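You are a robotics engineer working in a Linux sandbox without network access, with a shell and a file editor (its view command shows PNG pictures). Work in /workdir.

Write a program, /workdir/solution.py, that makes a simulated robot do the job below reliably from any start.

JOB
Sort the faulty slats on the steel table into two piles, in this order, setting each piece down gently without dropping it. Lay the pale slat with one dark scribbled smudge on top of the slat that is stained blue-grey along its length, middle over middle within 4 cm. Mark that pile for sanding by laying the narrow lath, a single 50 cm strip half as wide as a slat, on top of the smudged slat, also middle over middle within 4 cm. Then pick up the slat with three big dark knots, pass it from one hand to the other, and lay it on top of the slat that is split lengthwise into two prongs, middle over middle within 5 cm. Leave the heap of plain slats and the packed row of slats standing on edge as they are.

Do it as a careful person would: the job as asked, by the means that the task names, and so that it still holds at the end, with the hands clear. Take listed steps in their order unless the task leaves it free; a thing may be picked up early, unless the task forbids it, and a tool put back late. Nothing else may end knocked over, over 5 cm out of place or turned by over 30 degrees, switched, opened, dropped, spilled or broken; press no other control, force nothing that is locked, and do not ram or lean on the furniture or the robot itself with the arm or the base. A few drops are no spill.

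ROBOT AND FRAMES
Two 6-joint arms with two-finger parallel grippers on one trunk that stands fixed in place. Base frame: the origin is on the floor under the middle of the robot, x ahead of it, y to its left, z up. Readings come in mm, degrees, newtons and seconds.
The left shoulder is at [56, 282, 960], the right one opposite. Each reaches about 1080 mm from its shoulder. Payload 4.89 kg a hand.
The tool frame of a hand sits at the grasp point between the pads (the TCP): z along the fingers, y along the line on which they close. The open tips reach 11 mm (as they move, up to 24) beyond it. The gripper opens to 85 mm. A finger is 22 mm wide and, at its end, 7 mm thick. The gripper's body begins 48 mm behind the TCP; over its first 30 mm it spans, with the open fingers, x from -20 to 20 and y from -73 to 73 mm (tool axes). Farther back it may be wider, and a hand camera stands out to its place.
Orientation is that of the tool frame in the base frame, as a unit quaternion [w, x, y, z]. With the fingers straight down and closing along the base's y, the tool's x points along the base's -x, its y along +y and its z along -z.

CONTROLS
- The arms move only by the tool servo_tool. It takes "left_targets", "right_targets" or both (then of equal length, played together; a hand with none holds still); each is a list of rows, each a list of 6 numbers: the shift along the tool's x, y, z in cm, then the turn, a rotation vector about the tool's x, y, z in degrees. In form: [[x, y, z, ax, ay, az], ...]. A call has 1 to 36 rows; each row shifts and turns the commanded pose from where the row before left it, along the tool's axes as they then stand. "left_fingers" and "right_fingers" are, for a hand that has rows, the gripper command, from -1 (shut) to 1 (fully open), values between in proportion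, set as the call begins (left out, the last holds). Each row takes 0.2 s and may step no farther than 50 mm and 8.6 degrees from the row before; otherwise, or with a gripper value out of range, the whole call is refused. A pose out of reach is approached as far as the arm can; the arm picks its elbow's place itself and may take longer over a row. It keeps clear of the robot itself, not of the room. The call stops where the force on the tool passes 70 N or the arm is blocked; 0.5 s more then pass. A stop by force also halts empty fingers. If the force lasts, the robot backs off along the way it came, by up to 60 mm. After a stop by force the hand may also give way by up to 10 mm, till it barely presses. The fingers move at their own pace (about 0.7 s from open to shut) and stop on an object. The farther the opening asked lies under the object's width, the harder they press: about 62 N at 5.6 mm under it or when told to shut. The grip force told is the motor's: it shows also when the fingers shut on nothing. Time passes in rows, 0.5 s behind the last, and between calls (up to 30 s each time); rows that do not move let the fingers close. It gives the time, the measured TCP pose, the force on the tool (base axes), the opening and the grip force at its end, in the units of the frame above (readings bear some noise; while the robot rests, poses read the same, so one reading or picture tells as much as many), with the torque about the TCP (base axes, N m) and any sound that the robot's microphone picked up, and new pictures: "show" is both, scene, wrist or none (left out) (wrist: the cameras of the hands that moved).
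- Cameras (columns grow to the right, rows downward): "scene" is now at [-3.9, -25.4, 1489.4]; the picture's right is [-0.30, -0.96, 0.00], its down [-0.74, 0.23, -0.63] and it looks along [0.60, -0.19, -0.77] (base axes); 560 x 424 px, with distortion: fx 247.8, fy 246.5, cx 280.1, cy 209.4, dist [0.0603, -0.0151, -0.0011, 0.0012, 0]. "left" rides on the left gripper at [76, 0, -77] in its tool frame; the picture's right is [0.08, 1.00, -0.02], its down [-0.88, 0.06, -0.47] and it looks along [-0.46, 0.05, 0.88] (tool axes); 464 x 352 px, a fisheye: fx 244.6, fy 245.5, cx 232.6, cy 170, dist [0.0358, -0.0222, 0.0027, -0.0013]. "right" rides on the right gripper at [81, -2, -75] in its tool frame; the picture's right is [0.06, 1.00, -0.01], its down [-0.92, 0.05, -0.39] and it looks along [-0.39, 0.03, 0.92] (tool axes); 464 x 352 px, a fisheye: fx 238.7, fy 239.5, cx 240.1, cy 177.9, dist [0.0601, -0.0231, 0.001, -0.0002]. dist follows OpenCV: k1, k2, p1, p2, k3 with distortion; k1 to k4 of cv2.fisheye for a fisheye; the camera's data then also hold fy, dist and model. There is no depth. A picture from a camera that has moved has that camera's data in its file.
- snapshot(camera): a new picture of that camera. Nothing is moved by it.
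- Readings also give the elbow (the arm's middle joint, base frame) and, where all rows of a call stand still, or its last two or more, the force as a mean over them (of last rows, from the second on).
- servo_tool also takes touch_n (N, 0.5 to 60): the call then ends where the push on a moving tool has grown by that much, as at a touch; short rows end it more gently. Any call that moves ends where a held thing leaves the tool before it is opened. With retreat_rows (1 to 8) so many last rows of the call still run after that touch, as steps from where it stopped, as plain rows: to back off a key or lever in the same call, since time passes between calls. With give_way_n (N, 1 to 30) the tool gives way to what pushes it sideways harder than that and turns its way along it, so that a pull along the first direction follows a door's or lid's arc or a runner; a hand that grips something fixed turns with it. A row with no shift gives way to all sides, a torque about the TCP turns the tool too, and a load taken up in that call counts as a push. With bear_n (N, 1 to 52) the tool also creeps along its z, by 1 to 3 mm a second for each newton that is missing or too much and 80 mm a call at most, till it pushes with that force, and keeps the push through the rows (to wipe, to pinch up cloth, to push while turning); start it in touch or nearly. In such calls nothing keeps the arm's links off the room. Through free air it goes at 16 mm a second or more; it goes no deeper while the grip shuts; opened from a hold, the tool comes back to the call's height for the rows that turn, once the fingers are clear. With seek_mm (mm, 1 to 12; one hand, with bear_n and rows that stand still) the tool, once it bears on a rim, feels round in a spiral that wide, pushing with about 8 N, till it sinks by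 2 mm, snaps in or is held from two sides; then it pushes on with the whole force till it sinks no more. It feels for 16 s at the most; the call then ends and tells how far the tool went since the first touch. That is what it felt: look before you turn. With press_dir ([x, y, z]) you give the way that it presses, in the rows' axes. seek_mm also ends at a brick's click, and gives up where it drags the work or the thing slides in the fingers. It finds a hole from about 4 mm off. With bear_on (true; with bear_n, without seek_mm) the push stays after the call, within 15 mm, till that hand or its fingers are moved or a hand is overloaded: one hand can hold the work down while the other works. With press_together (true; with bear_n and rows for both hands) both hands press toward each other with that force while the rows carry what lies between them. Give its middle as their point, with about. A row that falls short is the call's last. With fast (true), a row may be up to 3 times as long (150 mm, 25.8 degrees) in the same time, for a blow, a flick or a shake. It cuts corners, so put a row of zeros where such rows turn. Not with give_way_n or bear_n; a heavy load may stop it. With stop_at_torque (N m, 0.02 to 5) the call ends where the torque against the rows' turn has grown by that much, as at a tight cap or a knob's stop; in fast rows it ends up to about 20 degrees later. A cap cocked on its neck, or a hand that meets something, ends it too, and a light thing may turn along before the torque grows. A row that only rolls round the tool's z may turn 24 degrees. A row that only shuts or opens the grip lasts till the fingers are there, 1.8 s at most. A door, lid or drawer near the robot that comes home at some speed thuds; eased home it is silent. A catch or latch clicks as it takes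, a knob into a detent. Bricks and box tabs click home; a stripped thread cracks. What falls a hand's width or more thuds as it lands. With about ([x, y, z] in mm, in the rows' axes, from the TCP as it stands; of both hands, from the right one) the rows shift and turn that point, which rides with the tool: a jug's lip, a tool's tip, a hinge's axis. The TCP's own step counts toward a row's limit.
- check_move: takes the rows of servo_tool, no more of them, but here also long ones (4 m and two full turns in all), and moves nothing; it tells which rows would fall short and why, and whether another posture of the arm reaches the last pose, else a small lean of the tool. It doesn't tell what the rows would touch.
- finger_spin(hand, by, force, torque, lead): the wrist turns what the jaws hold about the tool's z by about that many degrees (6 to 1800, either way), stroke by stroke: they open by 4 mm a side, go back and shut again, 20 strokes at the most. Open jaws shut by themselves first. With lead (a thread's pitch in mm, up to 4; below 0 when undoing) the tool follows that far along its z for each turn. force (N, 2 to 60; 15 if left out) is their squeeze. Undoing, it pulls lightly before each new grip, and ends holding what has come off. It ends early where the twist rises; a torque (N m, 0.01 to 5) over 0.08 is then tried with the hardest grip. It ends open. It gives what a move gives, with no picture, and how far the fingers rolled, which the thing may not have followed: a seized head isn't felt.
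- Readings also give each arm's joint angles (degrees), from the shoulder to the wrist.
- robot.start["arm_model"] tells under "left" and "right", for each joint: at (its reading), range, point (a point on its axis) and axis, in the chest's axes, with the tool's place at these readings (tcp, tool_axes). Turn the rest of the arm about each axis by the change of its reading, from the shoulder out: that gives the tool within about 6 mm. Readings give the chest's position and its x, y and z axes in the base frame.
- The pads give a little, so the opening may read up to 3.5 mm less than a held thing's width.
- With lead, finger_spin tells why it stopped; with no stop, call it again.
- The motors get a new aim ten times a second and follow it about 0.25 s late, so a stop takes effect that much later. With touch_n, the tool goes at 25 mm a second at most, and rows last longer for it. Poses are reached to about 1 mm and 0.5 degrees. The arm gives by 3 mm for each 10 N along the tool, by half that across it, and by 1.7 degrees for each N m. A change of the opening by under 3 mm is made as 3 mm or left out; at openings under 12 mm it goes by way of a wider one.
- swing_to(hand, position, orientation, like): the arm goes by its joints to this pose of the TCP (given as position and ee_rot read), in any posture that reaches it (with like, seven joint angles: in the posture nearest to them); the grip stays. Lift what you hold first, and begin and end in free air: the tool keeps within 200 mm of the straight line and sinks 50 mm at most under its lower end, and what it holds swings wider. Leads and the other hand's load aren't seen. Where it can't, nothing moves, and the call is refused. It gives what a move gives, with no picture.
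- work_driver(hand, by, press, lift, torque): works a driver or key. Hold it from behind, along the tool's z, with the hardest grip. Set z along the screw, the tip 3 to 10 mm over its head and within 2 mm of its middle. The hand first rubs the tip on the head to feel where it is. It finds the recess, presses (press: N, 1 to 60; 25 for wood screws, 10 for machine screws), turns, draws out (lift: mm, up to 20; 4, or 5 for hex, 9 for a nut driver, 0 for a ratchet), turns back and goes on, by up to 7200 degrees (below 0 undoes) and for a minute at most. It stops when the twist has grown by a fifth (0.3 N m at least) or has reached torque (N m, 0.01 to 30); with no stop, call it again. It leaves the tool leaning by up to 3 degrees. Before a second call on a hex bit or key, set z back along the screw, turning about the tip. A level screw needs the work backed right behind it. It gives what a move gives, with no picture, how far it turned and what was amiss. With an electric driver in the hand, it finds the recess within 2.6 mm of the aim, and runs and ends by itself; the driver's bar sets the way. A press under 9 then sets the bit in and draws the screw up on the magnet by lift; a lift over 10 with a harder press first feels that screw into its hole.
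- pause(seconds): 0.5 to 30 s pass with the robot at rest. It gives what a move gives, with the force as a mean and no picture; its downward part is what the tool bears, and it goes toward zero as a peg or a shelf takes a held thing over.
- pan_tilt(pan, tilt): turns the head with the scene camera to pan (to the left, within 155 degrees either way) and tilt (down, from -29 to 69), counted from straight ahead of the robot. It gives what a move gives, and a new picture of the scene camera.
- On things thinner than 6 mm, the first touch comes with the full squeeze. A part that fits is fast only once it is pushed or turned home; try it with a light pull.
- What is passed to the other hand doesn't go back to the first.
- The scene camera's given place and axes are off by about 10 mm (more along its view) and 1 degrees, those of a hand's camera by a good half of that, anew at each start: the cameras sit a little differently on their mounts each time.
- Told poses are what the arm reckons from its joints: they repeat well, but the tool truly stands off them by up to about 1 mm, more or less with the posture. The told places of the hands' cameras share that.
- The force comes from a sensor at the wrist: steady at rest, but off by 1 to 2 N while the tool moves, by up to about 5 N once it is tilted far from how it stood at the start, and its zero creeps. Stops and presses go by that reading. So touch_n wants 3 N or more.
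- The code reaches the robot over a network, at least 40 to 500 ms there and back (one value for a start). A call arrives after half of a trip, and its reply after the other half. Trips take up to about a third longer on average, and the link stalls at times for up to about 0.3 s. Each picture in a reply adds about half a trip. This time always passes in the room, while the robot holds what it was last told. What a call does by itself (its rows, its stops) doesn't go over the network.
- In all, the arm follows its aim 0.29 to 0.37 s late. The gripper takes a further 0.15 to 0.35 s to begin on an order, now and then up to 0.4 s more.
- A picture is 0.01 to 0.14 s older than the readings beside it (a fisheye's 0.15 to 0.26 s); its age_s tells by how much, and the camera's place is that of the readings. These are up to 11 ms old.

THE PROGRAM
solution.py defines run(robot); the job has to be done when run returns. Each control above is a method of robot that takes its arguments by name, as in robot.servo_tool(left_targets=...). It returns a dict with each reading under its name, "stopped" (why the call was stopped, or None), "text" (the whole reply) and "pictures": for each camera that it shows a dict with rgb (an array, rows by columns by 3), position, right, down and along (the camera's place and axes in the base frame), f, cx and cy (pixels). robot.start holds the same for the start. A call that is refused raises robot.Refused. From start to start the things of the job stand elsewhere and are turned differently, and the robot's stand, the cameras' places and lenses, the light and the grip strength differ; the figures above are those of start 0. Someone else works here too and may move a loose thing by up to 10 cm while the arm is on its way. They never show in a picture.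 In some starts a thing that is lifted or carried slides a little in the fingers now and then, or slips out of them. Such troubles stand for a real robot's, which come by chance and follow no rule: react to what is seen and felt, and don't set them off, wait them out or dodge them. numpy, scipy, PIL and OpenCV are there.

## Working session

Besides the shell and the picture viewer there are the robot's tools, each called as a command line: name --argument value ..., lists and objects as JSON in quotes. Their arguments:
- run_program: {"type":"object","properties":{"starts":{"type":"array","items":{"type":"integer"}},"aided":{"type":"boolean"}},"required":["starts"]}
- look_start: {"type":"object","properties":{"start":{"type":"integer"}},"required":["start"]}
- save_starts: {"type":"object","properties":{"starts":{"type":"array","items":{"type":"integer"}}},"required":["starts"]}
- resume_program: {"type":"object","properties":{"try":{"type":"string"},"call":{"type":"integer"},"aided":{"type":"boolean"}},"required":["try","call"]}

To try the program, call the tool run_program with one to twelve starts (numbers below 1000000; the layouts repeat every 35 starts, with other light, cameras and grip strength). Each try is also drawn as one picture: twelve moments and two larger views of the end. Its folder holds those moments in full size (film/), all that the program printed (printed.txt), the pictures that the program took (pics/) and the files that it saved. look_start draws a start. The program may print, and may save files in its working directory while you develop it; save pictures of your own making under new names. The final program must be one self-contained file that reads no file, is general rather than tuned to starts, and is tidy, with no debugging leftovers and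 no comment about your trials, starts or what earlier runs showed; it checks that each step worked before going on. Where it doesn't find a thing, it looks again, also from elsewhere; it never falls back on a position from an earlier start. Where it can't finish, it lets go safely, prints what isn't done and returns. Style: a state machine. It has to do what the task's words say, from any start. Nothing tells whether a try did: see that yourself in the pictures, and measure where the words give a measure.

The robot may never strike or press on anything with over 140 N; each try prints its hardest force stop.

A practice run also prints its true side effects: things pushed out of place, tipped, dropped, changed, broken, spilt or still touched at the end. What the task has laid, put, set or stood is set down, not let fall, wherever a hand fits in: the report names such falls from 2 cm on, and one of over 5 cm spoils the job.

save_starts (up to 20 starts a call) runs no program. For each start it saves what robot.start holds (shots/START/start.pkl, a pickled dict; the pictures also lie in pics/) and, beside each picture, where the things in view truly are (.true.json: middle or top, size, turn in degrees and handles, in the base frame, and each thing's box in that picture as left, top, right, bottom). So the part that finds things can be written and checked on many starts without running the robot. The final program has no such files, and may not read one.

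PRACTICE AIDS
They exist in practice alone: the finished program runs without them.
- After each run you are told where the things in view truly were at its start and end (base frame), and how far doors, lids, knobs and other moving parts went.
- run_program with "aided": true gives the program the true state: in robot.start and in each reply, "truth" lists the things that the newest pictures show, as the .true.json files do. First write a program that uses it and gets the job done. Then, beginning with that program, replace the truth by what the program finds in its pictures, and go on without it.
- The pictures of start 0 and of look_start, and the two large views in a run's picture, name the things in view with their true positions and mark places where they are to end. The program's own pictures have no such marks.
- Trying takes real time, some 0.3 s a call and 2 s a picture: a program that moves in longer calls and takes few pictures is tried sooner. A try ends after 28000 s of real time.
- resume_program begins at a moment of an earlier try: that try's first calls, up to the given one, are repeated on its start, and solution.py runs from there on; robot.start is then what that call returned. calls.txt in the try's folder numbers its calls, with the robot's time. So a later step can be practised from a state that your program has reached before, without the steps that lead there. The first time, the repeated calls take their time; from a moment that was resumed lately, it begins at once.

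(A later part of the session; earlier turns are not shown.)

View /workdir/dev/a.png

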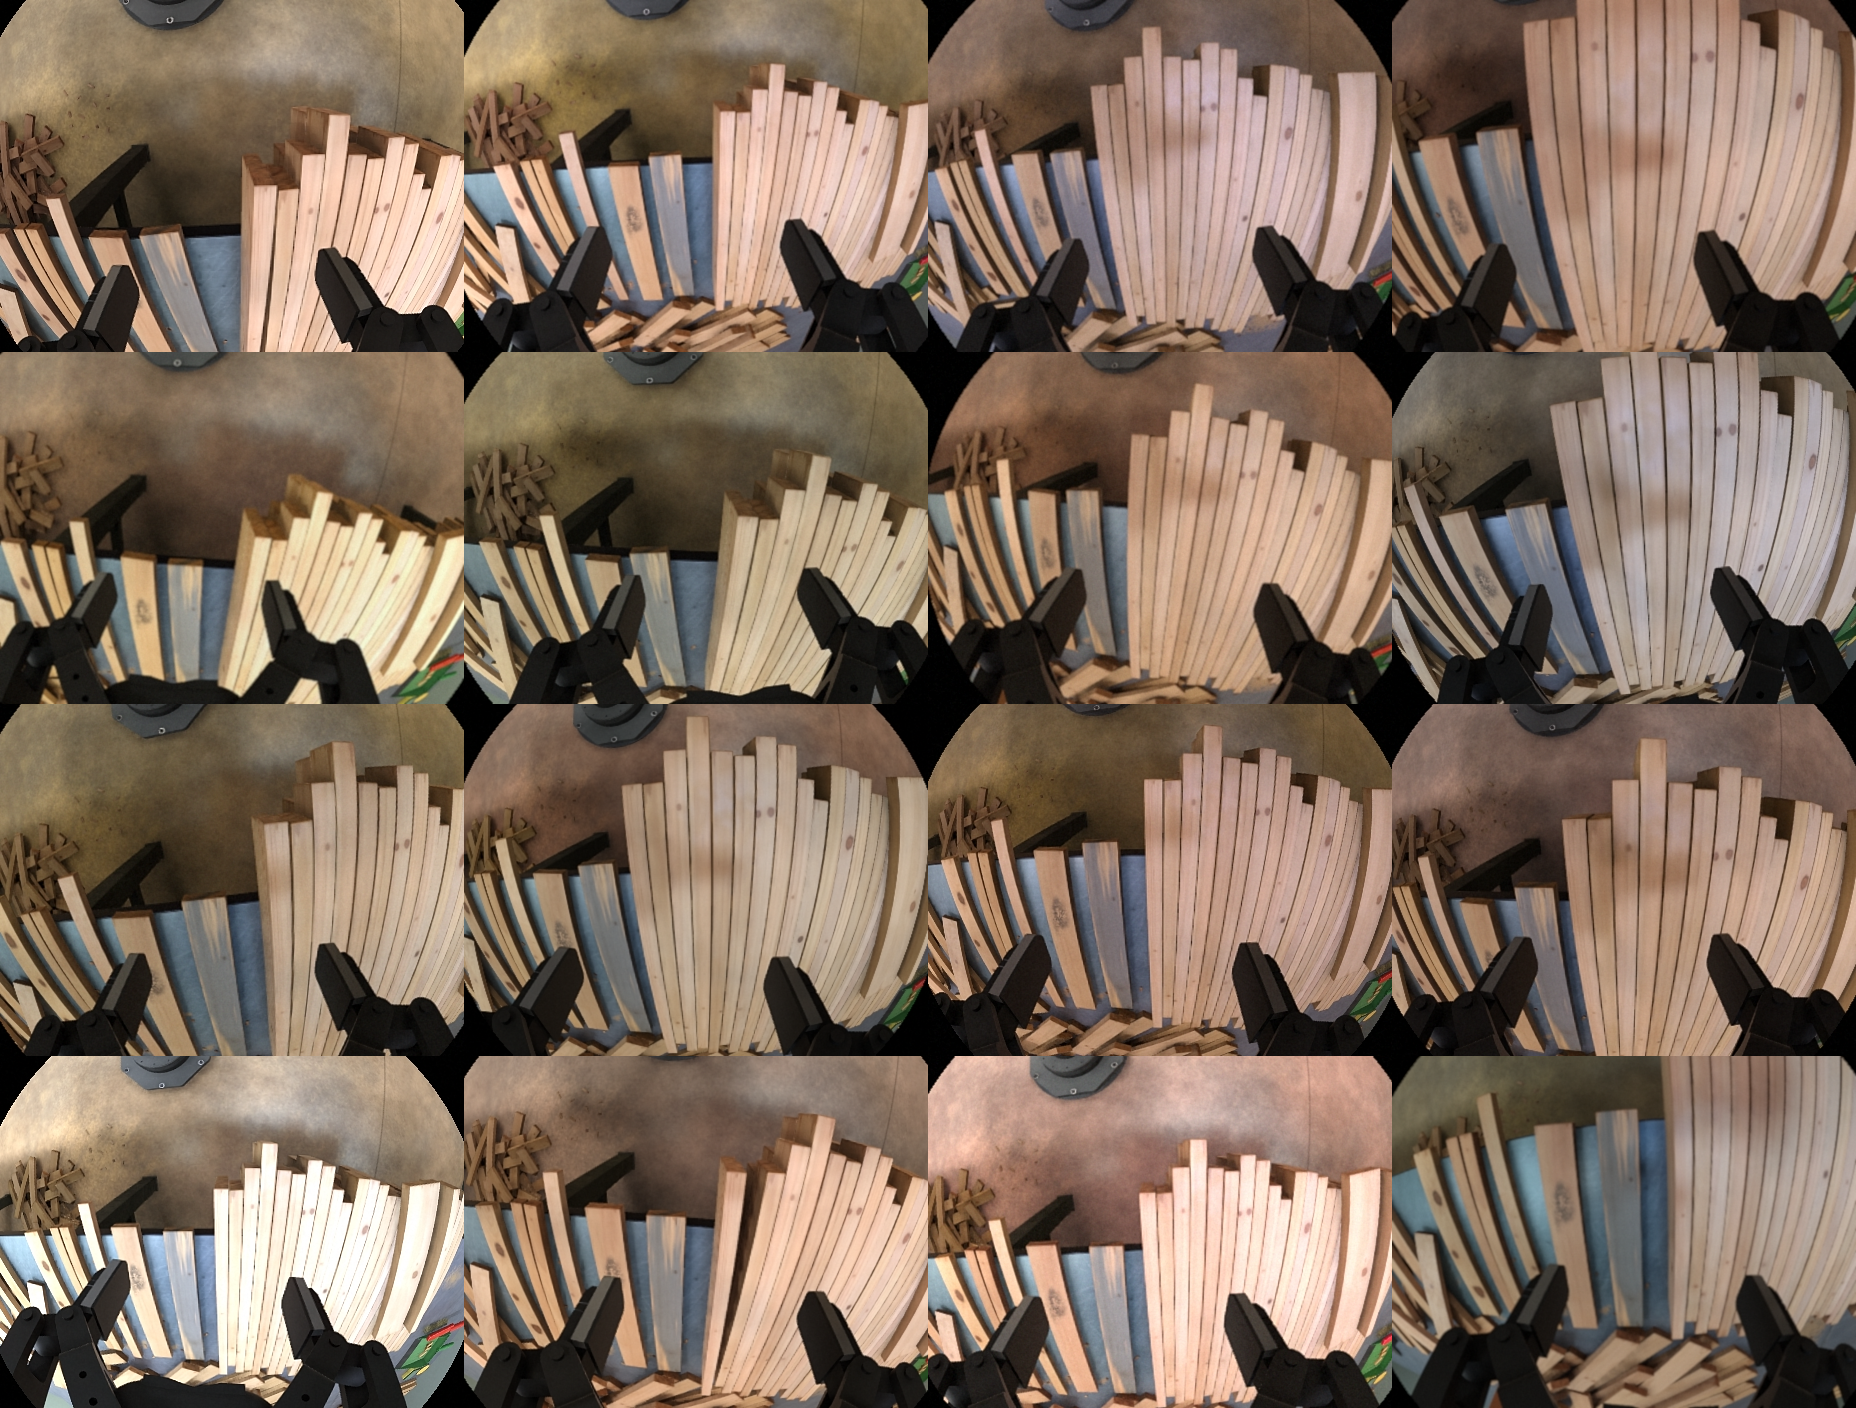

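```bash
cd /workdir && cat > solution.py <<'E'
import pickle
import numpy as np
from scipy.spatial.transform import Rotation as Rot

DOWN = np.diag([-1.0, 1.0, -1.0])
def aim(yaw=0.0, pitch=0.0):
    return Rot.from_euler('z', yaw, degrees=True).as_matrix() @ Rot.from_euler('y', -pitch, degrees=True).as_matrix() @ DOWN
def pose(r, h):
    q = r[h + '_ee_rot']
    return np.array(r[h + '_position'], float), Rot.from_quat([q[1], q[2], q[3], q[0]]).as_matrix()
def rows(p0, R0, p1, R1, n=None, step=40, turn=7):
    rv = Rot.from_matrix(R0.T @ R1).as_rotvec(degrees=True)
    if n is None:
        n = max(1, int(np.ceil(max(np.linalg.norm(p1 - p0) / step, np.linalg.norm(rv) / turn))))
    out = []
    for i in range(n):
        R = R0 @ Rot.from_rotvec(rv * i / n, degrees=True).as_matrix()
        out.append([float(v) for v in np.r_[R.T @ (p1 - p0) / n / 10, rv / n]])
    return out
def run(robot):
    r = robot.start
    log = [('start', r)]
    def go(h, p, R, tag, **k):
        nonlocal r
        r = robot.servo_tool(**{h + '_targets': rows(*pose(r, h), np.array(p, float), R)}, **k)
        print(tag, h, p, r[h + '_position'], r[h + '_ee_rot'], r[h + '_force'], r['stopped'], r['time'])
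        log.append((tag, r))
    p, R = pose(r, 'left'); go('left', p + [0, 0, 40], R, 'up')
    print(r['text']); print(list(r.keys()))
    go('right', [560, -420, 1100], aim(), 'park')
    go('left', [560, 480, 1100], aim(), 'park')
    r = robot.pan_tilt(pan=0, tilt=42); log.append(('scene', r)); print(r['text']); print(list(r.keys()))
    for y in (250, 130, 10):
        go('left', [700, y, 1100], aim(0, -8), 'L%d' % y, show='wrist')
    go('left', [700, 10, 1100], aim(0, -8), 'Lshut', show='wrist', left_fingers=-1)
    go('left', [760, 100, 1000], aim(0, 0), 'Llow', show='wrist', left_fingers=0.6)
    print(r['text'])
    s = robot.snapshot(camera='left'); print(s['text'], list(s.keys())); log.append(('snap', s))
    c = robot.check_move(left_targets=rows(*pose(r, 'left'), np.array([950., -200, 850]), aim(), n=3)); print(c)
    go('left', [560, 480, 1100], aim(), 'park', left_fingers=1)
    for y in (-200, -80, 40):
        go('right', [700, y, 1100], aim(0, -8), 'R%d' % y, show='wrist')
    print(r['text'])
    pickle.dump([(t, dict(x)) for t, x in log], open('log.pkl', 'wb'))
E
```

```text
(no output)
```

run_program --starts '[0]' --aided true

```text
start 0: the program ran to its end; ended at 27 s after 15 calls; force stops 0; side effects: none; picture: runs/002_start0/film.png
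truly, at the start (base frame, mm): grubby slat middle [877.0, 74.0, 789.0], turned -1.0 degrees; blue-stained slat middle [871.0, 158.0, 786.0], turned 0.0 degrees; narrow lath middle [855.0, -18.0, 787.0], turned -1.0 degrees; slat with big knots middle [878.0, -189.0, 786.0], turned 0.0 degrees; split slat middle [868.0, -109.0, 786.0], turned -1.0 degrees; stacked slat middle [771.0, 273.0, 855.0], turned -1.0 degrees; stacked slat middle [776.0, 292.0, 855.0], turned -1.0 degrees; stacked slat middle [758.0, 313.0, 854.0], turned -1.0 degrees; stacked slat middle [795.0, 253.0, 854.0], turned -1.0 degrees; stacked slat middle [785.0, 332.0, 854.0], turned -1.0 degrees; stacked slat middle [770.0, 352.0, 855.0], turned -1.0 degrees; stacked slat middle [780.0, 372.0, 855.0], turned -1.0 degrees; stacked slat middle [783.0, 391.0, 855.0], turned -1.0 degrees; stacked slat middle [775.0, 312.0, 802.0], turned -1.0 degrees; stacked slat middle [798.0, 253.0, 802.0], turned -1.0 degrees; stacked slat middle [795.0, 292.0, 802.0], turned -1.0 degrees
truly, at the end (base frame, mm): grubby slat middle [877.0, 74.0, 789.0], turned -1.0 degrees; blue-stained slat middle [871.0, 158.0, 786.0], turned 0.0 degrees; narrow lath middle [855.0, -18.0, 787.0], turned -1.0 degrees; slat with big knots middle [878.0, -189.0, 786.0], turned 0.0 degrees; split slat middle [868.0, -109.0, 786.0], turned -1.0 degrees; short wide slat middle [718.0, 600.0, 890.0], turned 11.0 degrees; short wooden slat middle [702.0, 653.0, 903.0], turned 11.0 degrees; stacked slat middle [780.0, 411.0, 855.0], turned -1.0 degrees; stacked slat middle [789.0, 509.0, 854.0], turned -1.0 degrees; stacked slat middle [795.0, 253.0, 854.0], turned -1.0 degrees; stacked slat middle [783.0, 391.0, 855.0],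 turned -1.0 degrees; stacked slat middle [796.0, 529.0, 854.0], turned -1.0 degrees; stacked slat middle [771.0, 273.0, 855.0], turned -1.0 degrees; stacked slat middle [794.0, 549.0, 854.0], turned -1.0 degrees; stacked slat middle [803.0, 469.0, 854.0], turned -1.0 degrees; stacked slat middle [780.0, 372.0, 855.0], turned -1.0 degrees
 'centre': [776.0, 292.0, 855.0], 'size': [464.0, 19.0, 53.0], 'yaw': -1.0, 'tilt': 0, 'foot_top_z': [828.0, 881.0]}, {'name': 'stacked slat', 'centre': [798.0, 253.0, 802.0], 'size': [446.0, 19.0, 52.0], 'yaw': -1.0, 'tilt': 0, 'foot_top_z': [776.0, 828.0]}, {'name': 'stacked slat', 'centre': [758.0, 313.0, 854.0], 'size': [489.0, 20.0, 52.0], 'yaw': -1.0, 'tilt': 0, 'foot_top_z': [828.0, 880.0]}, {'name': 'stacked slat', 'centre': [805.0, 272.0, 802.0], 'size': [439.0, 18.0, 52.0], 'yaw': -1.0, 'tilt': 0, 'foot_top_z': [776.0, 828.0]}, {'name': 'stacked slat', 'centre': [785.0, 332.0, 854.0], 'size': [480.0, 19.0, 52.0], 'yaw': -1.0, 'tilt': 0, 'foot_top_z': [828.0, 881.0]}, {'name': 'stacked slat', 'centre': [795.0, 292.0, 802.0], 'size': [468.0, 20.0, 52.0], 'yaw': -1.0, 'tilt': 0, 'foot_top_z': [776.0, 828.0]}, {'name': 'stacked slat', 'centre': [775.0, 312.0, 802.0], 'size': [515.0, 20.0, 52.0], 'yaw': -1.0, 'tilt': 0, 'foot_top_z': [776.0, 828.0]}, {'name': 'stacked slat', 'centre': [770.0, 352.0, 855.0], 'size': [442.0, 19.0, 53.0], 'yaw': -1.0, 'tilt': 0, 'foot_top_z': [828.0, 881.0]}, {'name': 'stacked slat', 'centre': [780.0, 372.0, 855.0], 'size': [499.0, 19.0, 53.0], 'yaw': -1.0, 'tilt': 0, 'foot_top_z': [828.0, 881.0]}], 'pictures': {}}
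park left [560, 480, 1100] [560.8, 481.6, 1100.9] [0.001, 0.0, 1.0, 0.0] [0.0, -0.3, 0.1] None 20.7
R-200 right [700, -200, 1100] [700.2, -199.9, 1099.4] [-0.069, 0.0, 0.998, -0.001] [0.0, -0.1, 0.5] None 23.0
R-80 right [700, -80, 1100] [699.9, -81.3, 1101.1] [-0.069, 0.001, 0.998, 0.0] [-0.3, -0.1, 0.5] None 25.1
R40 right [700, 40, 1100] [699.7, 40.4, 1098.8] [-0.069, 0.0, 0.998, -0.001] [-0.1, -0.2, 0.4] None 26.8
time: 26.8
left_position: [561.0, 481.7, 1100.4]
left_ee_rot: [-0.001, -0.001, 1.0, 0.001]
left_force: [0.1, 0.1, -0.5]
left_wrist_torque: [0.0, 0.01, 0.01]
left_grip_width: 85.3
left_grip_force: 0.1
left_joint angles: [-22.3, -0.4, 0.0, 96.6, 96.2, 90.2, -22.2]
left_elbow: [60.1, 411.9, 1384.9]
right_position: [699.7, 40.4, 1098.8]
right_ee_rot: [-0.069, 0.0, 0.998, -0.001]
right_force: [-0.1, -0.2, 0.4]
right_wrist_torque: [0.03, -0.01, -0.01]
right_grip_width: 85.3
right_grip_force: 0.1
right_joint angles: [24.9, 52.1, 0.0, 18.6, 63.5, 86.7, 24.7]
right_elbow: [361.0, -272.1, 1221.1]
right joints allow a turn about the tool's z of: [150.0, -200.0]
chest position: [0.1, 0.1, 959.9]
chest axes: [[1.0, 0.0001, -0.0001], [-0.0001, 1.0, -0.0001], [0.0001, 0.0001, 1.0]]
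head pan, tilt: [-0.1, 41.9]
```

```bash
cd /workdir && ls runs/002_start0 runs/002_start0/pics && cut -c1-420 runs/002_start0/printed.txt | grep -v -E '^(right|left|chest)_? ?[a-z_ ]*:' | head -60; cat runs/002_start0/calls.txt | cut -c1-200 | head -20
cat > dev/v1.py <<'E'
import pickle, cv2, numpy as np
log=pickle.load(open('runs/002_start0/log.pkl','rb'))
ims=[]
for t,r in log[1:]:
    for c,p in r['pictures'].items():
        im=cv2.resize(p['rgb'][:,:,::-1],(600,455)); cv2.putText(im,t+c,(5,20),0,0.6,(0,255,255)); ims.append(im)
ims=ims[:6]+ims[7:]
cv2.imwrite('dev/a.png',np.vstack([np.hstack(ims[i*3:i*3+3]) for i in range(3)]))
E
python3 dev/v1.py
```

```text
runs/002_start0:
calls.txt
film
film.png
log.pkl
pics
printed.txt
solution.py

runs/002_start0/pics:
000_left.json
000_left.png
000_right.json
000_right.png
000_scene.json
000_scene.png
005_scene.json
005_scene.png
006_left.json
006_left.png
007_left.json
007_left.png
009_left.json
009_left.png
010_left.json
010_left.png
011_left.json
011_left.png
013_left.json
013_left.png
016_right.json
016_right.png
018_right.json
018_right.png
019_right.json
019_right.png
up left [ 726.1  266.3 1021.3] [726.0, 266.1, 1021.0] [0.0, 0.0, 1.0, 0.0] [-0.3, 0.4, -0.5] None 1.4
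time: 1.4
left joints allow a turn about the tool's z of: [170.0, -170.0]
head pan, tilt: [-17.2, 50.7]
['stopped', 'text', 'time', 'left_position', 'left_ee_rot', 'left_force', 'left_wrist_torque', 'left_grip_width', 'left_grip_force', 'left_joint angles', 'left_elbow', 'right_position', 'right_ee_rot', 'right_force', 'right_wrist_torque', 'right_grip_width', 'right_grip_force', 'right_joint angles', 'right_elbow', "left joints allow a turn about the tool's z of", 'chest position', 'chest axes', 'head pan, tilt', 'tru
park right [560, -420, 1100] [559.7, -420.0, 1100.0] [0.002, 0.0, 1.0, 0.002] [-0.1, 0.7, -0.2] None 2.9
park left [560, 480, 1100] [559.3, 480.3, 1100.1] [0.002, 0.0, 1.0, -0.001] [-0.1, -0.1, -0.7] None 5.2
time: 6.5
head pan, tilt: [-0.1, 41.9]
['stopped', 'text', 'time', 'left_position', 'left_ee_rot', 'left_force', 'left_wrist_torque', 'left_grip_width', 'left_grip_force', 'left_joint angles', 'left_elbow', 'right_position', 'right_ee_rot', 'right_force', 'right_wrist_torque', 'right_grip_width', 'right_grip_force', 'right_joint angles', 'right_elbow', 'chest position', 'chest axes', 'head pan, tilt', 'truth', 'pictures']
L250 left [700, 250, 1100] [700.0, 251.7, 1100.6] [-0.07, 0.0, 0.998, 0.0] [0.4, -0.4, -0.1] None 9.5
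L130 left [700, 130, 1100] [699.9, 130.1, 1100.0] [-0.07, 0.0, 0.998, 0.0] [-0.1, -0.1, -0.1] None 11.9
L10 left [700, 10, 1100] [699.7, 9.4, 1100.8] [-0.069, 0.0, 0.998, 0.001] [0.7, -0.1, -0.4] None 13.4
Lshut left [700, 10, 1100] [700.2, 9.5, 1099.7] [-0.07, 0.0, 0.998, 0.0] [-0.3, 0.0, -0.4] None 15.0
Llow left [760, 100, 1000] [760.2, 98.8, 998.8] [0.002, -0.001, 1.0, -0.001] [-0.2, 0.4, 0.7] None 17.3
time: 17.3
left joints allow a turn about the tool's z of: [190.0, -160.0]
head pan, tilt: [-0.1, 41.9]
taken ['stopped', 'text', 'taken', 'truth', 'pictures']
{'stopped': None, 'text': 'left hand would fall short: row 2, 3 (row 2: joint 3 at its end (1 is at the shoulder); short by 94.0 mm and 0.0 degrees; no clear posture reaches the last pose from here)', 'left hand would fall short': 'row 2, 3 (row 2: joint 3 at its end (1 is at the shoulder); short by 94.0 mm and 0.0 degrees; no clear posture reaches the last pose from here)', 'truth': [{'name': 'grubby slat', 'centre'
park left [560, 480, 1100] [560.8, 481.6, 1100.9] [0.001, 0.0, 1.0, 0.0] [0.0, -0.3, 0.1] None 20.7
R-200 right [700, -200, 1100] [700.2, -199.9, 1099.4] [-0.069, 0.0, 0.998, -0.001] [0.0, -0.1, 0.5] None 23.0
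R-80 right [700, -80, 1100] [699.9, -81.3, 1101.1] [-0.069, 0.001, 0.998, 0.0] [-0.3, -0.1, 0.5] None 25.1
R40 right [700, 40, 1100] [699.7, 40.4, 1098.8] [-0.069, 0.0, 0.998, -0.001] [-0.1, -0.2, 0.4] None 26.8
time: 26.8
right joints allow a turn about the tool's z of: [150.0, -200.0]
head pan, tilt: [-0.1, 41.9]
1 1.4 s servo_tool
2 2.9 s servo_tool
3 5.2 s servo_tool
4 6.5 s pan_tilt
5 9.5 s servo_tool
6 11.9 s servo_tool
7 13.4 s servo_tool
8 15.0 s servo_tool
9 17.3 s servo_tool
10 17.5 s snapshot
11 17.6 s check_move
12 20.7 s servo_tool
13 23.0 s servo_tool
14 25.1 s servo_tool
15 26.8 s servo_tool
```

View /workdir/dev/a.png

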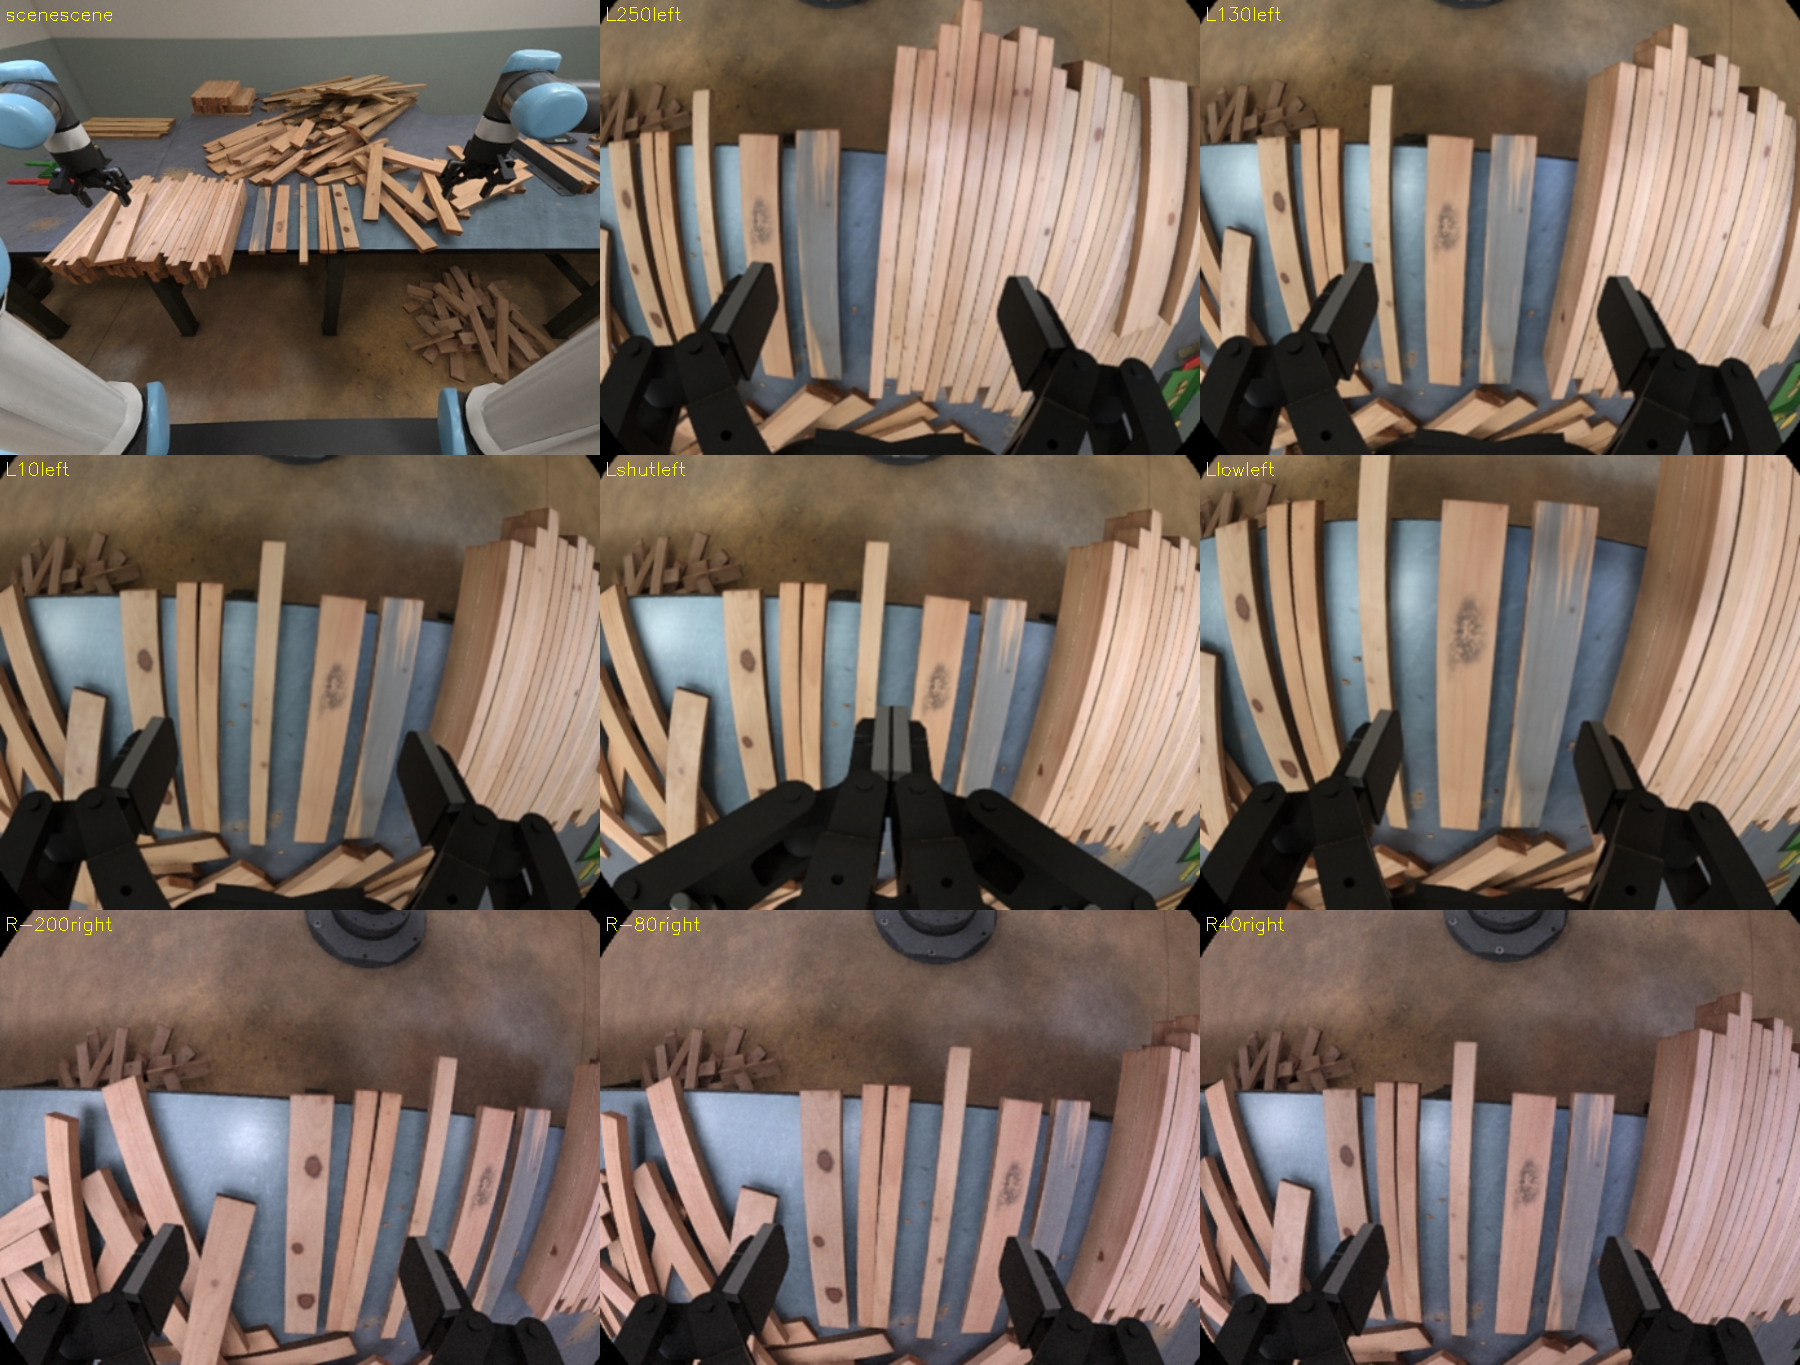

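View /workdir/runs/002_start0/film.png

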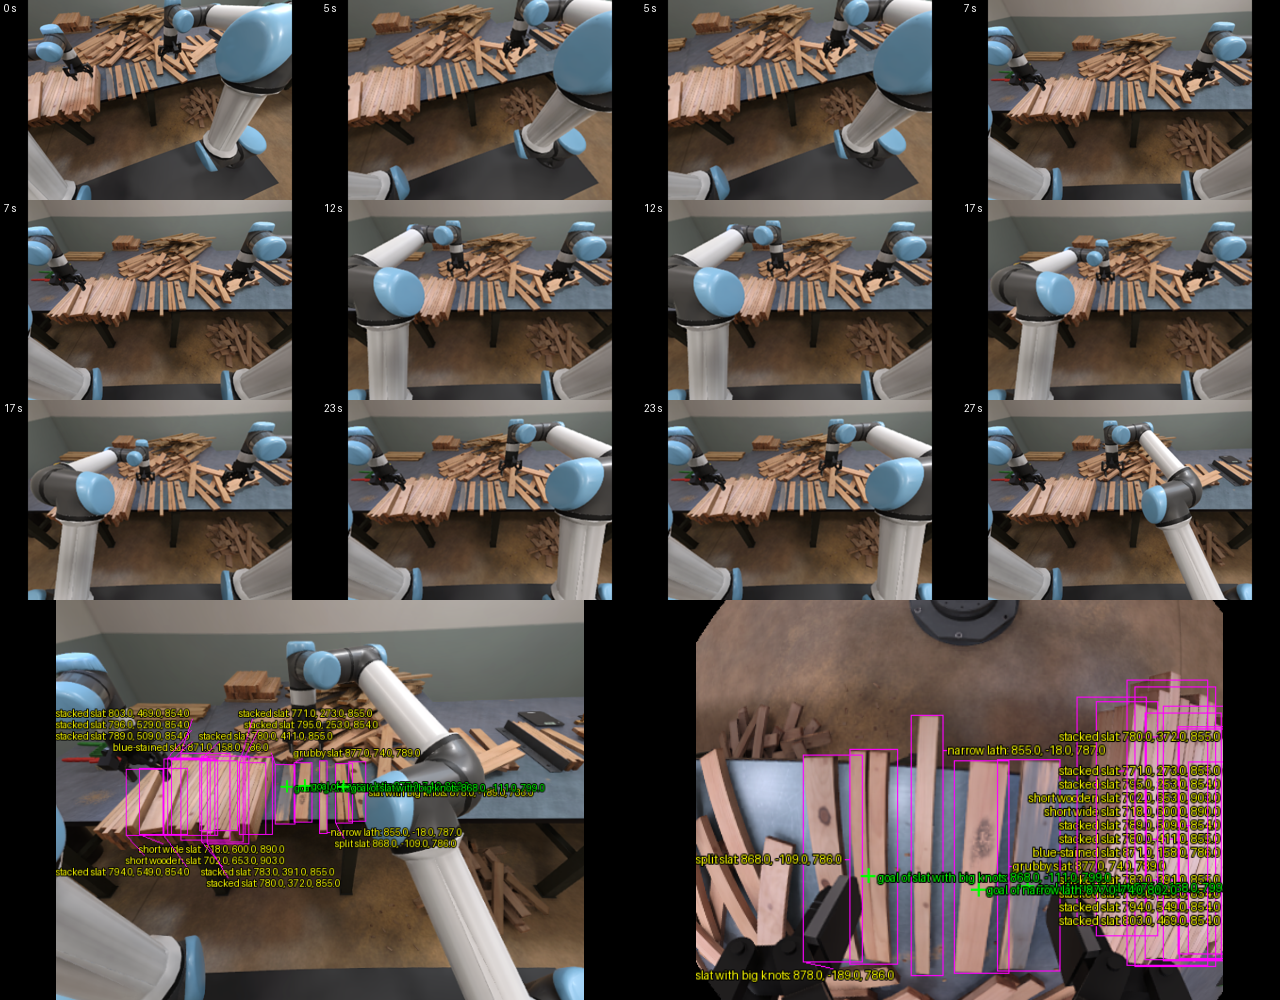

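```bash
cd /workdir && cat > dev/aided.py <<'E'
import pickle
import numpy as np
from scipy.spatial.transform import Rotation as Rot

DOWN = np.diag([-1.0, 1.0, -1.0])
UP = np.array([0, 0, 1.0])
NAMES = {'grubby slat': 'smudged', 'blue-stained slat': 'blue', 'narrow lath': 'lath', 'slat with big knots': 'knotty', 'split slat': 'split'}
def aim(yaw=0.0, pitch=0.0):
    return Rot.from_euler('z', yaw, degrees=True).as_matrix() @ Rot.from_euler('y', -pitch, degrees=True).as_matrix() @ DOWN
def heading(yaw):
    return np.array([np.cos(np.radians(yaw)), np.sin(np.radians(yaw)), 0])
def rows(p0, R0, p1, R1, n):
    rv = Rot.from_matrix(R0.T @ R1).as_rotvec(degrees=True)
    out = []
    for i in range(n):
        R = R0 @ Rot.from_rotvec(rv * i / n, degrees=True).as_matrix()
        out.append([float(v) for v in np.r_[R.T @ (p1 - p0) / n / 10, rv / n]])
    return out
def tip(w, pitch):
    s = -0.092 + w / 2 / 57.15
    e = 11 + 57.15 * (np.sqrt(1 - s * s) - 0.759)
    return e * np.cos(np.radians(pitch)) + 11 * abs(np.sin(np.radians(pitch)))
def stretch(h, p, R):
    w = p - 242 * R[:, 2] - [60, 420 if h == 'left' else -420, 960]
    r = np.sqrt(w[0] ** 2 + w[1] ** 2 - 127 ** 2)
    a = np.arctan2(w[1], w[0]) + (1 if h == 'left' else -1) * np.arctan2(127, r)
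    lean = np.arctan2(R[0, 2] * np.cos(a) + R[1, 2] * np.sin(a), -R[2, 2])
    return np.hypot(r - 100 * np.cos(lean), w[2] - 100 * np.sin(lean))
class Job:
    def __init__(s, robot):
        s.robot = robot; s.r = robot.start; s.log = []; s.t = {}; s.note('start', s.r)
    def note(s, tag, r):
        for t in r.get('truth', []):
            if t['name'] in NAMES:
                k = NAMES[t['name']]
                o = s.t.get(k)
                if o and (np.linalg.norm(np.subtract(o['centre'], t['centre'])) > 2.5 or abs(o['yaw'] - t['yaw']) > 1):
                    print('      *', k, o['centre'], o['yaw'], '->', t['centre'], t['yaw'], t['tilt'], t['foot_top_z'])
                s.t[k] = t
        s.log.append((tag, dict(r), dict(s.t)))
    def go(s, tag, step=40, turn=7, width=None, n=1, **k):
        goals = {h: k.pop(h) for h in ('left', 'right') if h in k}
        for h, (p, R) in goals.items():
            p0, R0 = s.pose(h)
            n = max(n, int(np.ceil(max(np.linalg.norm(p - p0) / step, np.degrees(Rot.from_matrix(R0.T @ R).magnitude()) / turn))))
        for h, (p, R) in goals.items():
            k[h + '_targets'] = rows(*s.pose(h), np.array(p, float), R, min(n, 36))
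            if width is not None: k[h + '_fingers'] = width / 42.5 - 1
        s.r = r = s.robot.servo_tool(**k)
        for h in goals:
            print(len(s.log), r['time'], tag, h[0], np.round(goals[h][0]), r[h + '_position'], 'F', r[h + '_force'], 'T', r[h + '_wrist_torque'], 'w', r[h + '_grip_width'], r[h + '_grip_force'], r['stopped'] or '', [l for l in r['text'].split('\n') if not l.startswith(('left_', 'right_', 'chest', 'head', 'time', 'left joints', 'right joints'))] or '')
        s.note(tag, r)
        return r
    def pose(s, h):
        q = s.r[h + '_ee_rot']
        return np.array(s.r[h + '_position'], float), Rot.from_quat([q[1], q[2], q[3], q[0]]).as_matrix()
    def slat(s, k):
        t = s.t[k]
        return np.array(t['centre']), (t['yaw'] + 90) % 180 - 90
    def view(s, h, k, tag):
        c, yaw = s.slat(k)
        s.go(tag + ':' + k, width=85, show='wrist', n=2, **{h: (c - 150 * heading(yaw) + 250 * UP, aim(yaw, -5))})
    def watch(s, h, k):
        c, yaw = s.slat(k)
        a = 35 if h == 'right' else -35
        s.go('watch:' + k, width=85, show='wrist', **{h: (c - 380 * heading(yaw + a) + 250 * UP, aim(yaw + a, 15))})
    def snap(s, h, tag):
        s.note(tag, s.robot.snapshot(camera=h))
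    def park(s, h):
        s.go('park', **{h: (np.array([560, 420 if h == 'left' else -420, 1080.]), aim())})
    def pick(s, h, k, pitch, off):
        s.view(h, k, 'view')
        W = s.t[k]['size'][1]
        for i in range(2):
            c, yaw = s.slat(k)
            R = aim(yaw, pitch)
            g = c + (off - 12 * np.sin(np.radians(pitch))) * heading(yaw); g[2] = s.table + tip(W + 16, pitch)
            s.go('hover:' + k, width=W + 16, show='wrist', **{h: (g + 60 * UP, R)})
            if np.linalg.norm(c - s.slat(k)[0]) < 3: break
        s.go('lower', **{h: (g + 32 * UP, R)})
        s.go('touch:' + k, touch_n=5, step=5, show='wrist', **{h: (g - 8 * UP, R)})
        p, _ = s.pose(h)
        print('   table by touch', p[2] - tip(W + 16, pitch), s.table)
        g[2] = s.table + tip(W, pitch) + 4
        s.go('back', **{h: (g, R)})
        s.go('shut', width=0, n=5, **{h: (g, R)})
        s.go('lift:' + k, step=10, show='wrist', **{h: (g + 30 * UP, R)})
        return g[2] - s.table
    def place(s, h, k, base, pitch, off, dz, o):
        p, R = s.pose(h)
        top = s.t[base]['foot_top_z'][1]
        p[2] = top + dz + 22
        if k != 'knotty':
            s.go('raise', step=10, **{h: (p, R)})
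        s.snap(o, 'beside:' + base)
        for i in range(2):
            c, yaw = s.slat(base)
            R = aim(yaw, pitch)
            g = c + (off - 12 * np.sin(np.radians(pitch))) * heading(yaw); g[2] = top + dz
            s.go('over:' + base, step=20, show='wrist', **{h: (g + 22 * UP, R)})
            s.snap(o, 'above:' + base)
            if np.linalg.norm(c - s.slat(base)[0]) < 3: break
        s.go('set', touch_n=5, step=3, **{h: (g - 10 * UP, R)})
        p, R = s.pose(h)
        s.go('open', width=s.t[k]['size'][1] + 12, n=4, **{h: (p, R)})
        s.go('clear:' + k, step=20, show='wrist', **{h: (p + 90 * UP, R)})
        s.view(h, k, 'check')
    def pitch(s, h, ks, off=0):
        for pitch in range(0, 50, 5):
            if all(stretch(h, s.slat(k)[0] + off * heading(s.slat(k)[1]) + 100 * UP, aim(s.slat(k)[1], pitch)) < 795 for k in ks): break
        print('pitch', pitch)
        return pitch
    def run(s):
        s.go('up', left=(s.pose('left')[0] * [1, 1, 0] + 1090 * UP, aim()), right=(s.pose('right')[0] * [1, 1, 0] + 1090 * UP, aim()))
        for y in (300, 200, 100):
            s.go('sweep', show='wrist', left=(np.array([680, y, 1080.]), aim(0, -5)), right=(np.array([680, y - 300, 1080.]), aim(0, -5)))
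        s.table = s.t['blue']['foot_top_z'][0]
        for k, base in (('smudged', 'blue'), ('lath', 'smudged')):
            s.park('right')
            s.view('left', base, 'base')
            pitch = s.pitch('left', (k, base))
            dz = s.pick('left', k, pitch, 0)
            s.watch('right', base)
            s.place('left', k, base, pitch, 0, dz, 'right')
        s.park('left')
        s.view('right', 'split', 'base')
        off = 45
        dz = s.pick('right', 'knotty', 20, -off)
        pl = max(20, s.pitch('left', ('split',), -off))
        p, R = s.pose('right')
        z = s.table + dz + 110
        p[2] = z
        s.go('raise', step=20, right=(p, R))
        m = s.slat('split')[0] - [110, 0, 0]; m[2] = z
        s.go('turn', step=20, show='wrist', right=(m - [0, off + 4, 0], aim(90, 20)))
        g = m + [0, off + 12 * np.sin(np.radians(pl)), tip(56, pl) - tip(56, 20)]
        s.go('come', width=85, show='wrist', left=(g + [0, 60, 90], aim(-90, pl)))
        s.go('come2', show='wrist', left=(g + [0, 0, 45], aim(-90, pl)))
        s.go('down', touch_n=6, step=5, show='both', left=(g, aim(-90, pl)))
        s.go('shut', width=0, n=5, left=s.pose('left'))
        s.go('open', width=85, n=5, right=s.pose('right'))
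        p, R = s.pose('right')
        s.go('away', step=20, show='wrist', right=(p + [0, -30, 80], R))
        c, yaw = s.slat('split')
        s.go('watch:split', show='wrist', right=(c - 380 * heading(yaw + 55) + 280 * UP, aim(yaw + 55, 15)))
        dz += tip(56, pl) - tip(56, 20)
        q = c - (off + 4) * heading(yaw); q[2] = g[2]
        s.go('turn', step=20, left=(q, aim(yaw, pl)))
        s.place('left', 'knotty', 'split', pl, -off, dz, 'right')
def run(robot):
    j = Job(robot)
    try:
        j.run()
    finally:
        pickle.dump(j.log, open('log.pkl', 'wb'))
E
cp dev/aided.py solution.py
```

```text
(no output)
```

run_program --starts '[0]' --aided true

```text
start 0: the program ran to its end; ended at 125 s after 66 calls; force stops 0; side effects: none; picture: runs/003_start0/film.png
truly, at the start (base frame, mm): grubby slat middle [877.0, 74.0, 789.0], turned -1.0 degrees; blue-stained slat middle [871.0, 158.0, 786.0], turned 0.0 degrees; narrow lath middle [855.0, -18.0, 787.0], turned -1.0 degrees; slat with big knots middle [878.0, -189.0, 786.0], turned 0.0 degrees; split slat middle [868.0, -109.0, 786.0], turned -1.0 degrees; stacked slat middle [771.0, 273.0, 855.0], turned -1.0 degrees; stacked slat middle [776.0, 292.0, 855.0], turned -1.0 degrees; stacked slat middle [758.0, 313.0, 854.0], turned -1.0 degrees; stacked slat middle [795.0, 253.0, 854.0], turned -1.0 degrees; stacked slat middle [785.0, 332.0, 854.0], turned -1.0 degrees; stacked slat middle [770.0, 352.0, 855.0], turned -1.0 degrees; stacked slat middle [780.0, 372.0, 855.0], turned -1.0 degrees; stacked slat middle [783.0, 391.0, 855.0], turned -1.0 degrees; stacked slat middle [775.0, 312.0, 802.0], turned -1.0 degrees; stacked slat middle [798.0, 253.0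, 802.0], turned -1.0 degrees; stacked slat middle [795.0, 292.0, 802.0], turned -1.0 degrees
truly, at the end (base frame, mm): grubby slat middle [871.0, 158.0, 806.0], turned 0.0 degrees; blue-stained slat middle [871.0, 158.0, 786.0], turned 0.0 degrees; narrow lath middle [871.0, 157.0, 828.0], turned -1.0 degrees; slat with big knots middle [869.0, -108.0, 806.0], turned 180.0 degrees; split slat middle [869.0, -109.0, 786.0], turned -1.0 degrees; wooden slat middle [901.0, -388.0, 796.0], turned 18.0 degrees; wooden slat middle [921.0, -588.0, 818.0], turned -8.0 degrees; stacked slat middle [795.0, 253.0, 854.0], turned -1.0 degrees; stacked slat middle [771.0, 273.0, 855.0], turned -1.0 degrees; stacked slat middle [798.0, 253.0, 802.0], turned -1.0 degrees; stacked slat middle [776.0, 292.0, 855.0], turned -1.0 degrees; wooden slat middle [1048.0, -346.0, 845.0], turned -14.0 degrees
0 -> [878.0, -189.0, 896.0] 1.0 0 [885.0, 906.0]
51 93.7 turn r [ 758. -158.  913.] [757.6, -158.0, 913.5] F [0.7, 0.1, -1.2] T [-0.14, 0.1, 0.05] w 56.4 60.9  
      * knotty [878.0, -189.0, 896.0] 1.0 -> [757.0, -108.0, 897.0] 91.0 0 [886.0, 908.0]
52 98.1 come l [ 758.    0. 1003.] [758.1, 0.2, 1003.8] F [0.6, -0.4, -0.2] T [0.03, 0.1, -0.05] w 85.3 0.1  
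53 99.2 come2 l [758. -60. 958.] [756.9, -60.0, 958.0] F [0.3, 0.0, 0.6] T [0.04, 0.05, -0.03] w 85.3 0.0  
54 101.9 down l [758. -60. 913.] [758.6, -59.3, 911.9] F [0.4, -0.1, 0.0] T [0.02, 0.08, -0.04] w 85.3 0.1  
55 104.5 shut l [759. -59. 912.] [757.7, -59.1, 912.0] F [-1.5, 0.2, 0.1] T [0.1, -0.11, -0.03] w 55.9 60.8  
56 106.6 open r [ 758. -158.  913.] [758.1, -158.3, 913.1] F [0.3, 0.1, 0.6] T [-0.03, 0.04, 0.03] w 85.3 0.1  
57 108.3 away r [ 758. -188.  993.] [758.1, -188.6, 993.2] F [0.8, 0.3, 0.9] T [-0.07, 0.12, 0.07] w 85.3 0.0  
58 110.6 watch:split r [ 645. -416. 1066.] [645.3, -416.5, 1065.8] F [0.4, 0.3, 1.1] T [-0.07, 0.1, 0.0] w 85.3 0.2  
59 114.0 turn l [ 819. -108.  913.] [819.5, -108.0, 912.3] F [-1.0, 0.8, 0.3] T [-0.16, -0.01, -0.08] w 55.9 60.2  
      * knotty [759.0, -109.0, 896.0] 90.0 -> [869.0, -108.0, 897.0] 180.0 0 [886.0, 908.0]
61 115.7 over:split l [ 819. -108.  845.] [818.7, -107.5, 844.9] F [-1.2, 0.0, 0.3] T [-0.02, -0.04, -0.03] w 55.9 60.5  
      * knotty [869.0, -108.0, 897.0] 180.0 -> [869.0, -108.0, 829.0] 179.0 0 [819.0, 840.0]
63 118.6 set l [ 819. -108.  813.] [819.6, -108.4, 822.3] F [-0.2, 0.3, 0.6] T [-0.09, -0.45, 0.03] w 55.9 60.2 stopped in row 11 (left hand): the force on the tool changed by as much as was asked; the commanded pose now lies on the row's line, as far along as the tool got ["stopped in row 11 (left hand): the force on the tool changed by as much as was asked; the commanded pose now lies on the row's line, as far along as the tool got"]
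      * knotty [869.0, -108.0, 829.0] 179.0 -> [869.0, -109.0, 806.0] 180.0 0 [796.0, 816.0]
64 120.5 open l [ 820. -108.  822.] [819.6, -108.5, 822.3] F [-0.2, 0.4, 0.3] T [-0.07, -0.06, -0.05] w 68.3 0.1  
65 123.0 clear:knotty l [ 820. -108.  912.] [819.7, -108.1, 911.8] F [-0.1, 0.1, 0.1] T [-0.04, -0.02, -0.06] w 68.3 0.1  
66 124.9 check:knotty l [ 719. -108. 1056.] [723.9, -107.9, 1045.9] F [-0.3, -0.3, -0.2] T [0.04, -0.04, 0.01] w 85.3 0.1  ['left hand out of reach, approached as far as the arm can: row 5 (row 5: joint 3 at its end (1 is at the shoulder); short by 12.0 mm and 2.0 degrees)']
```

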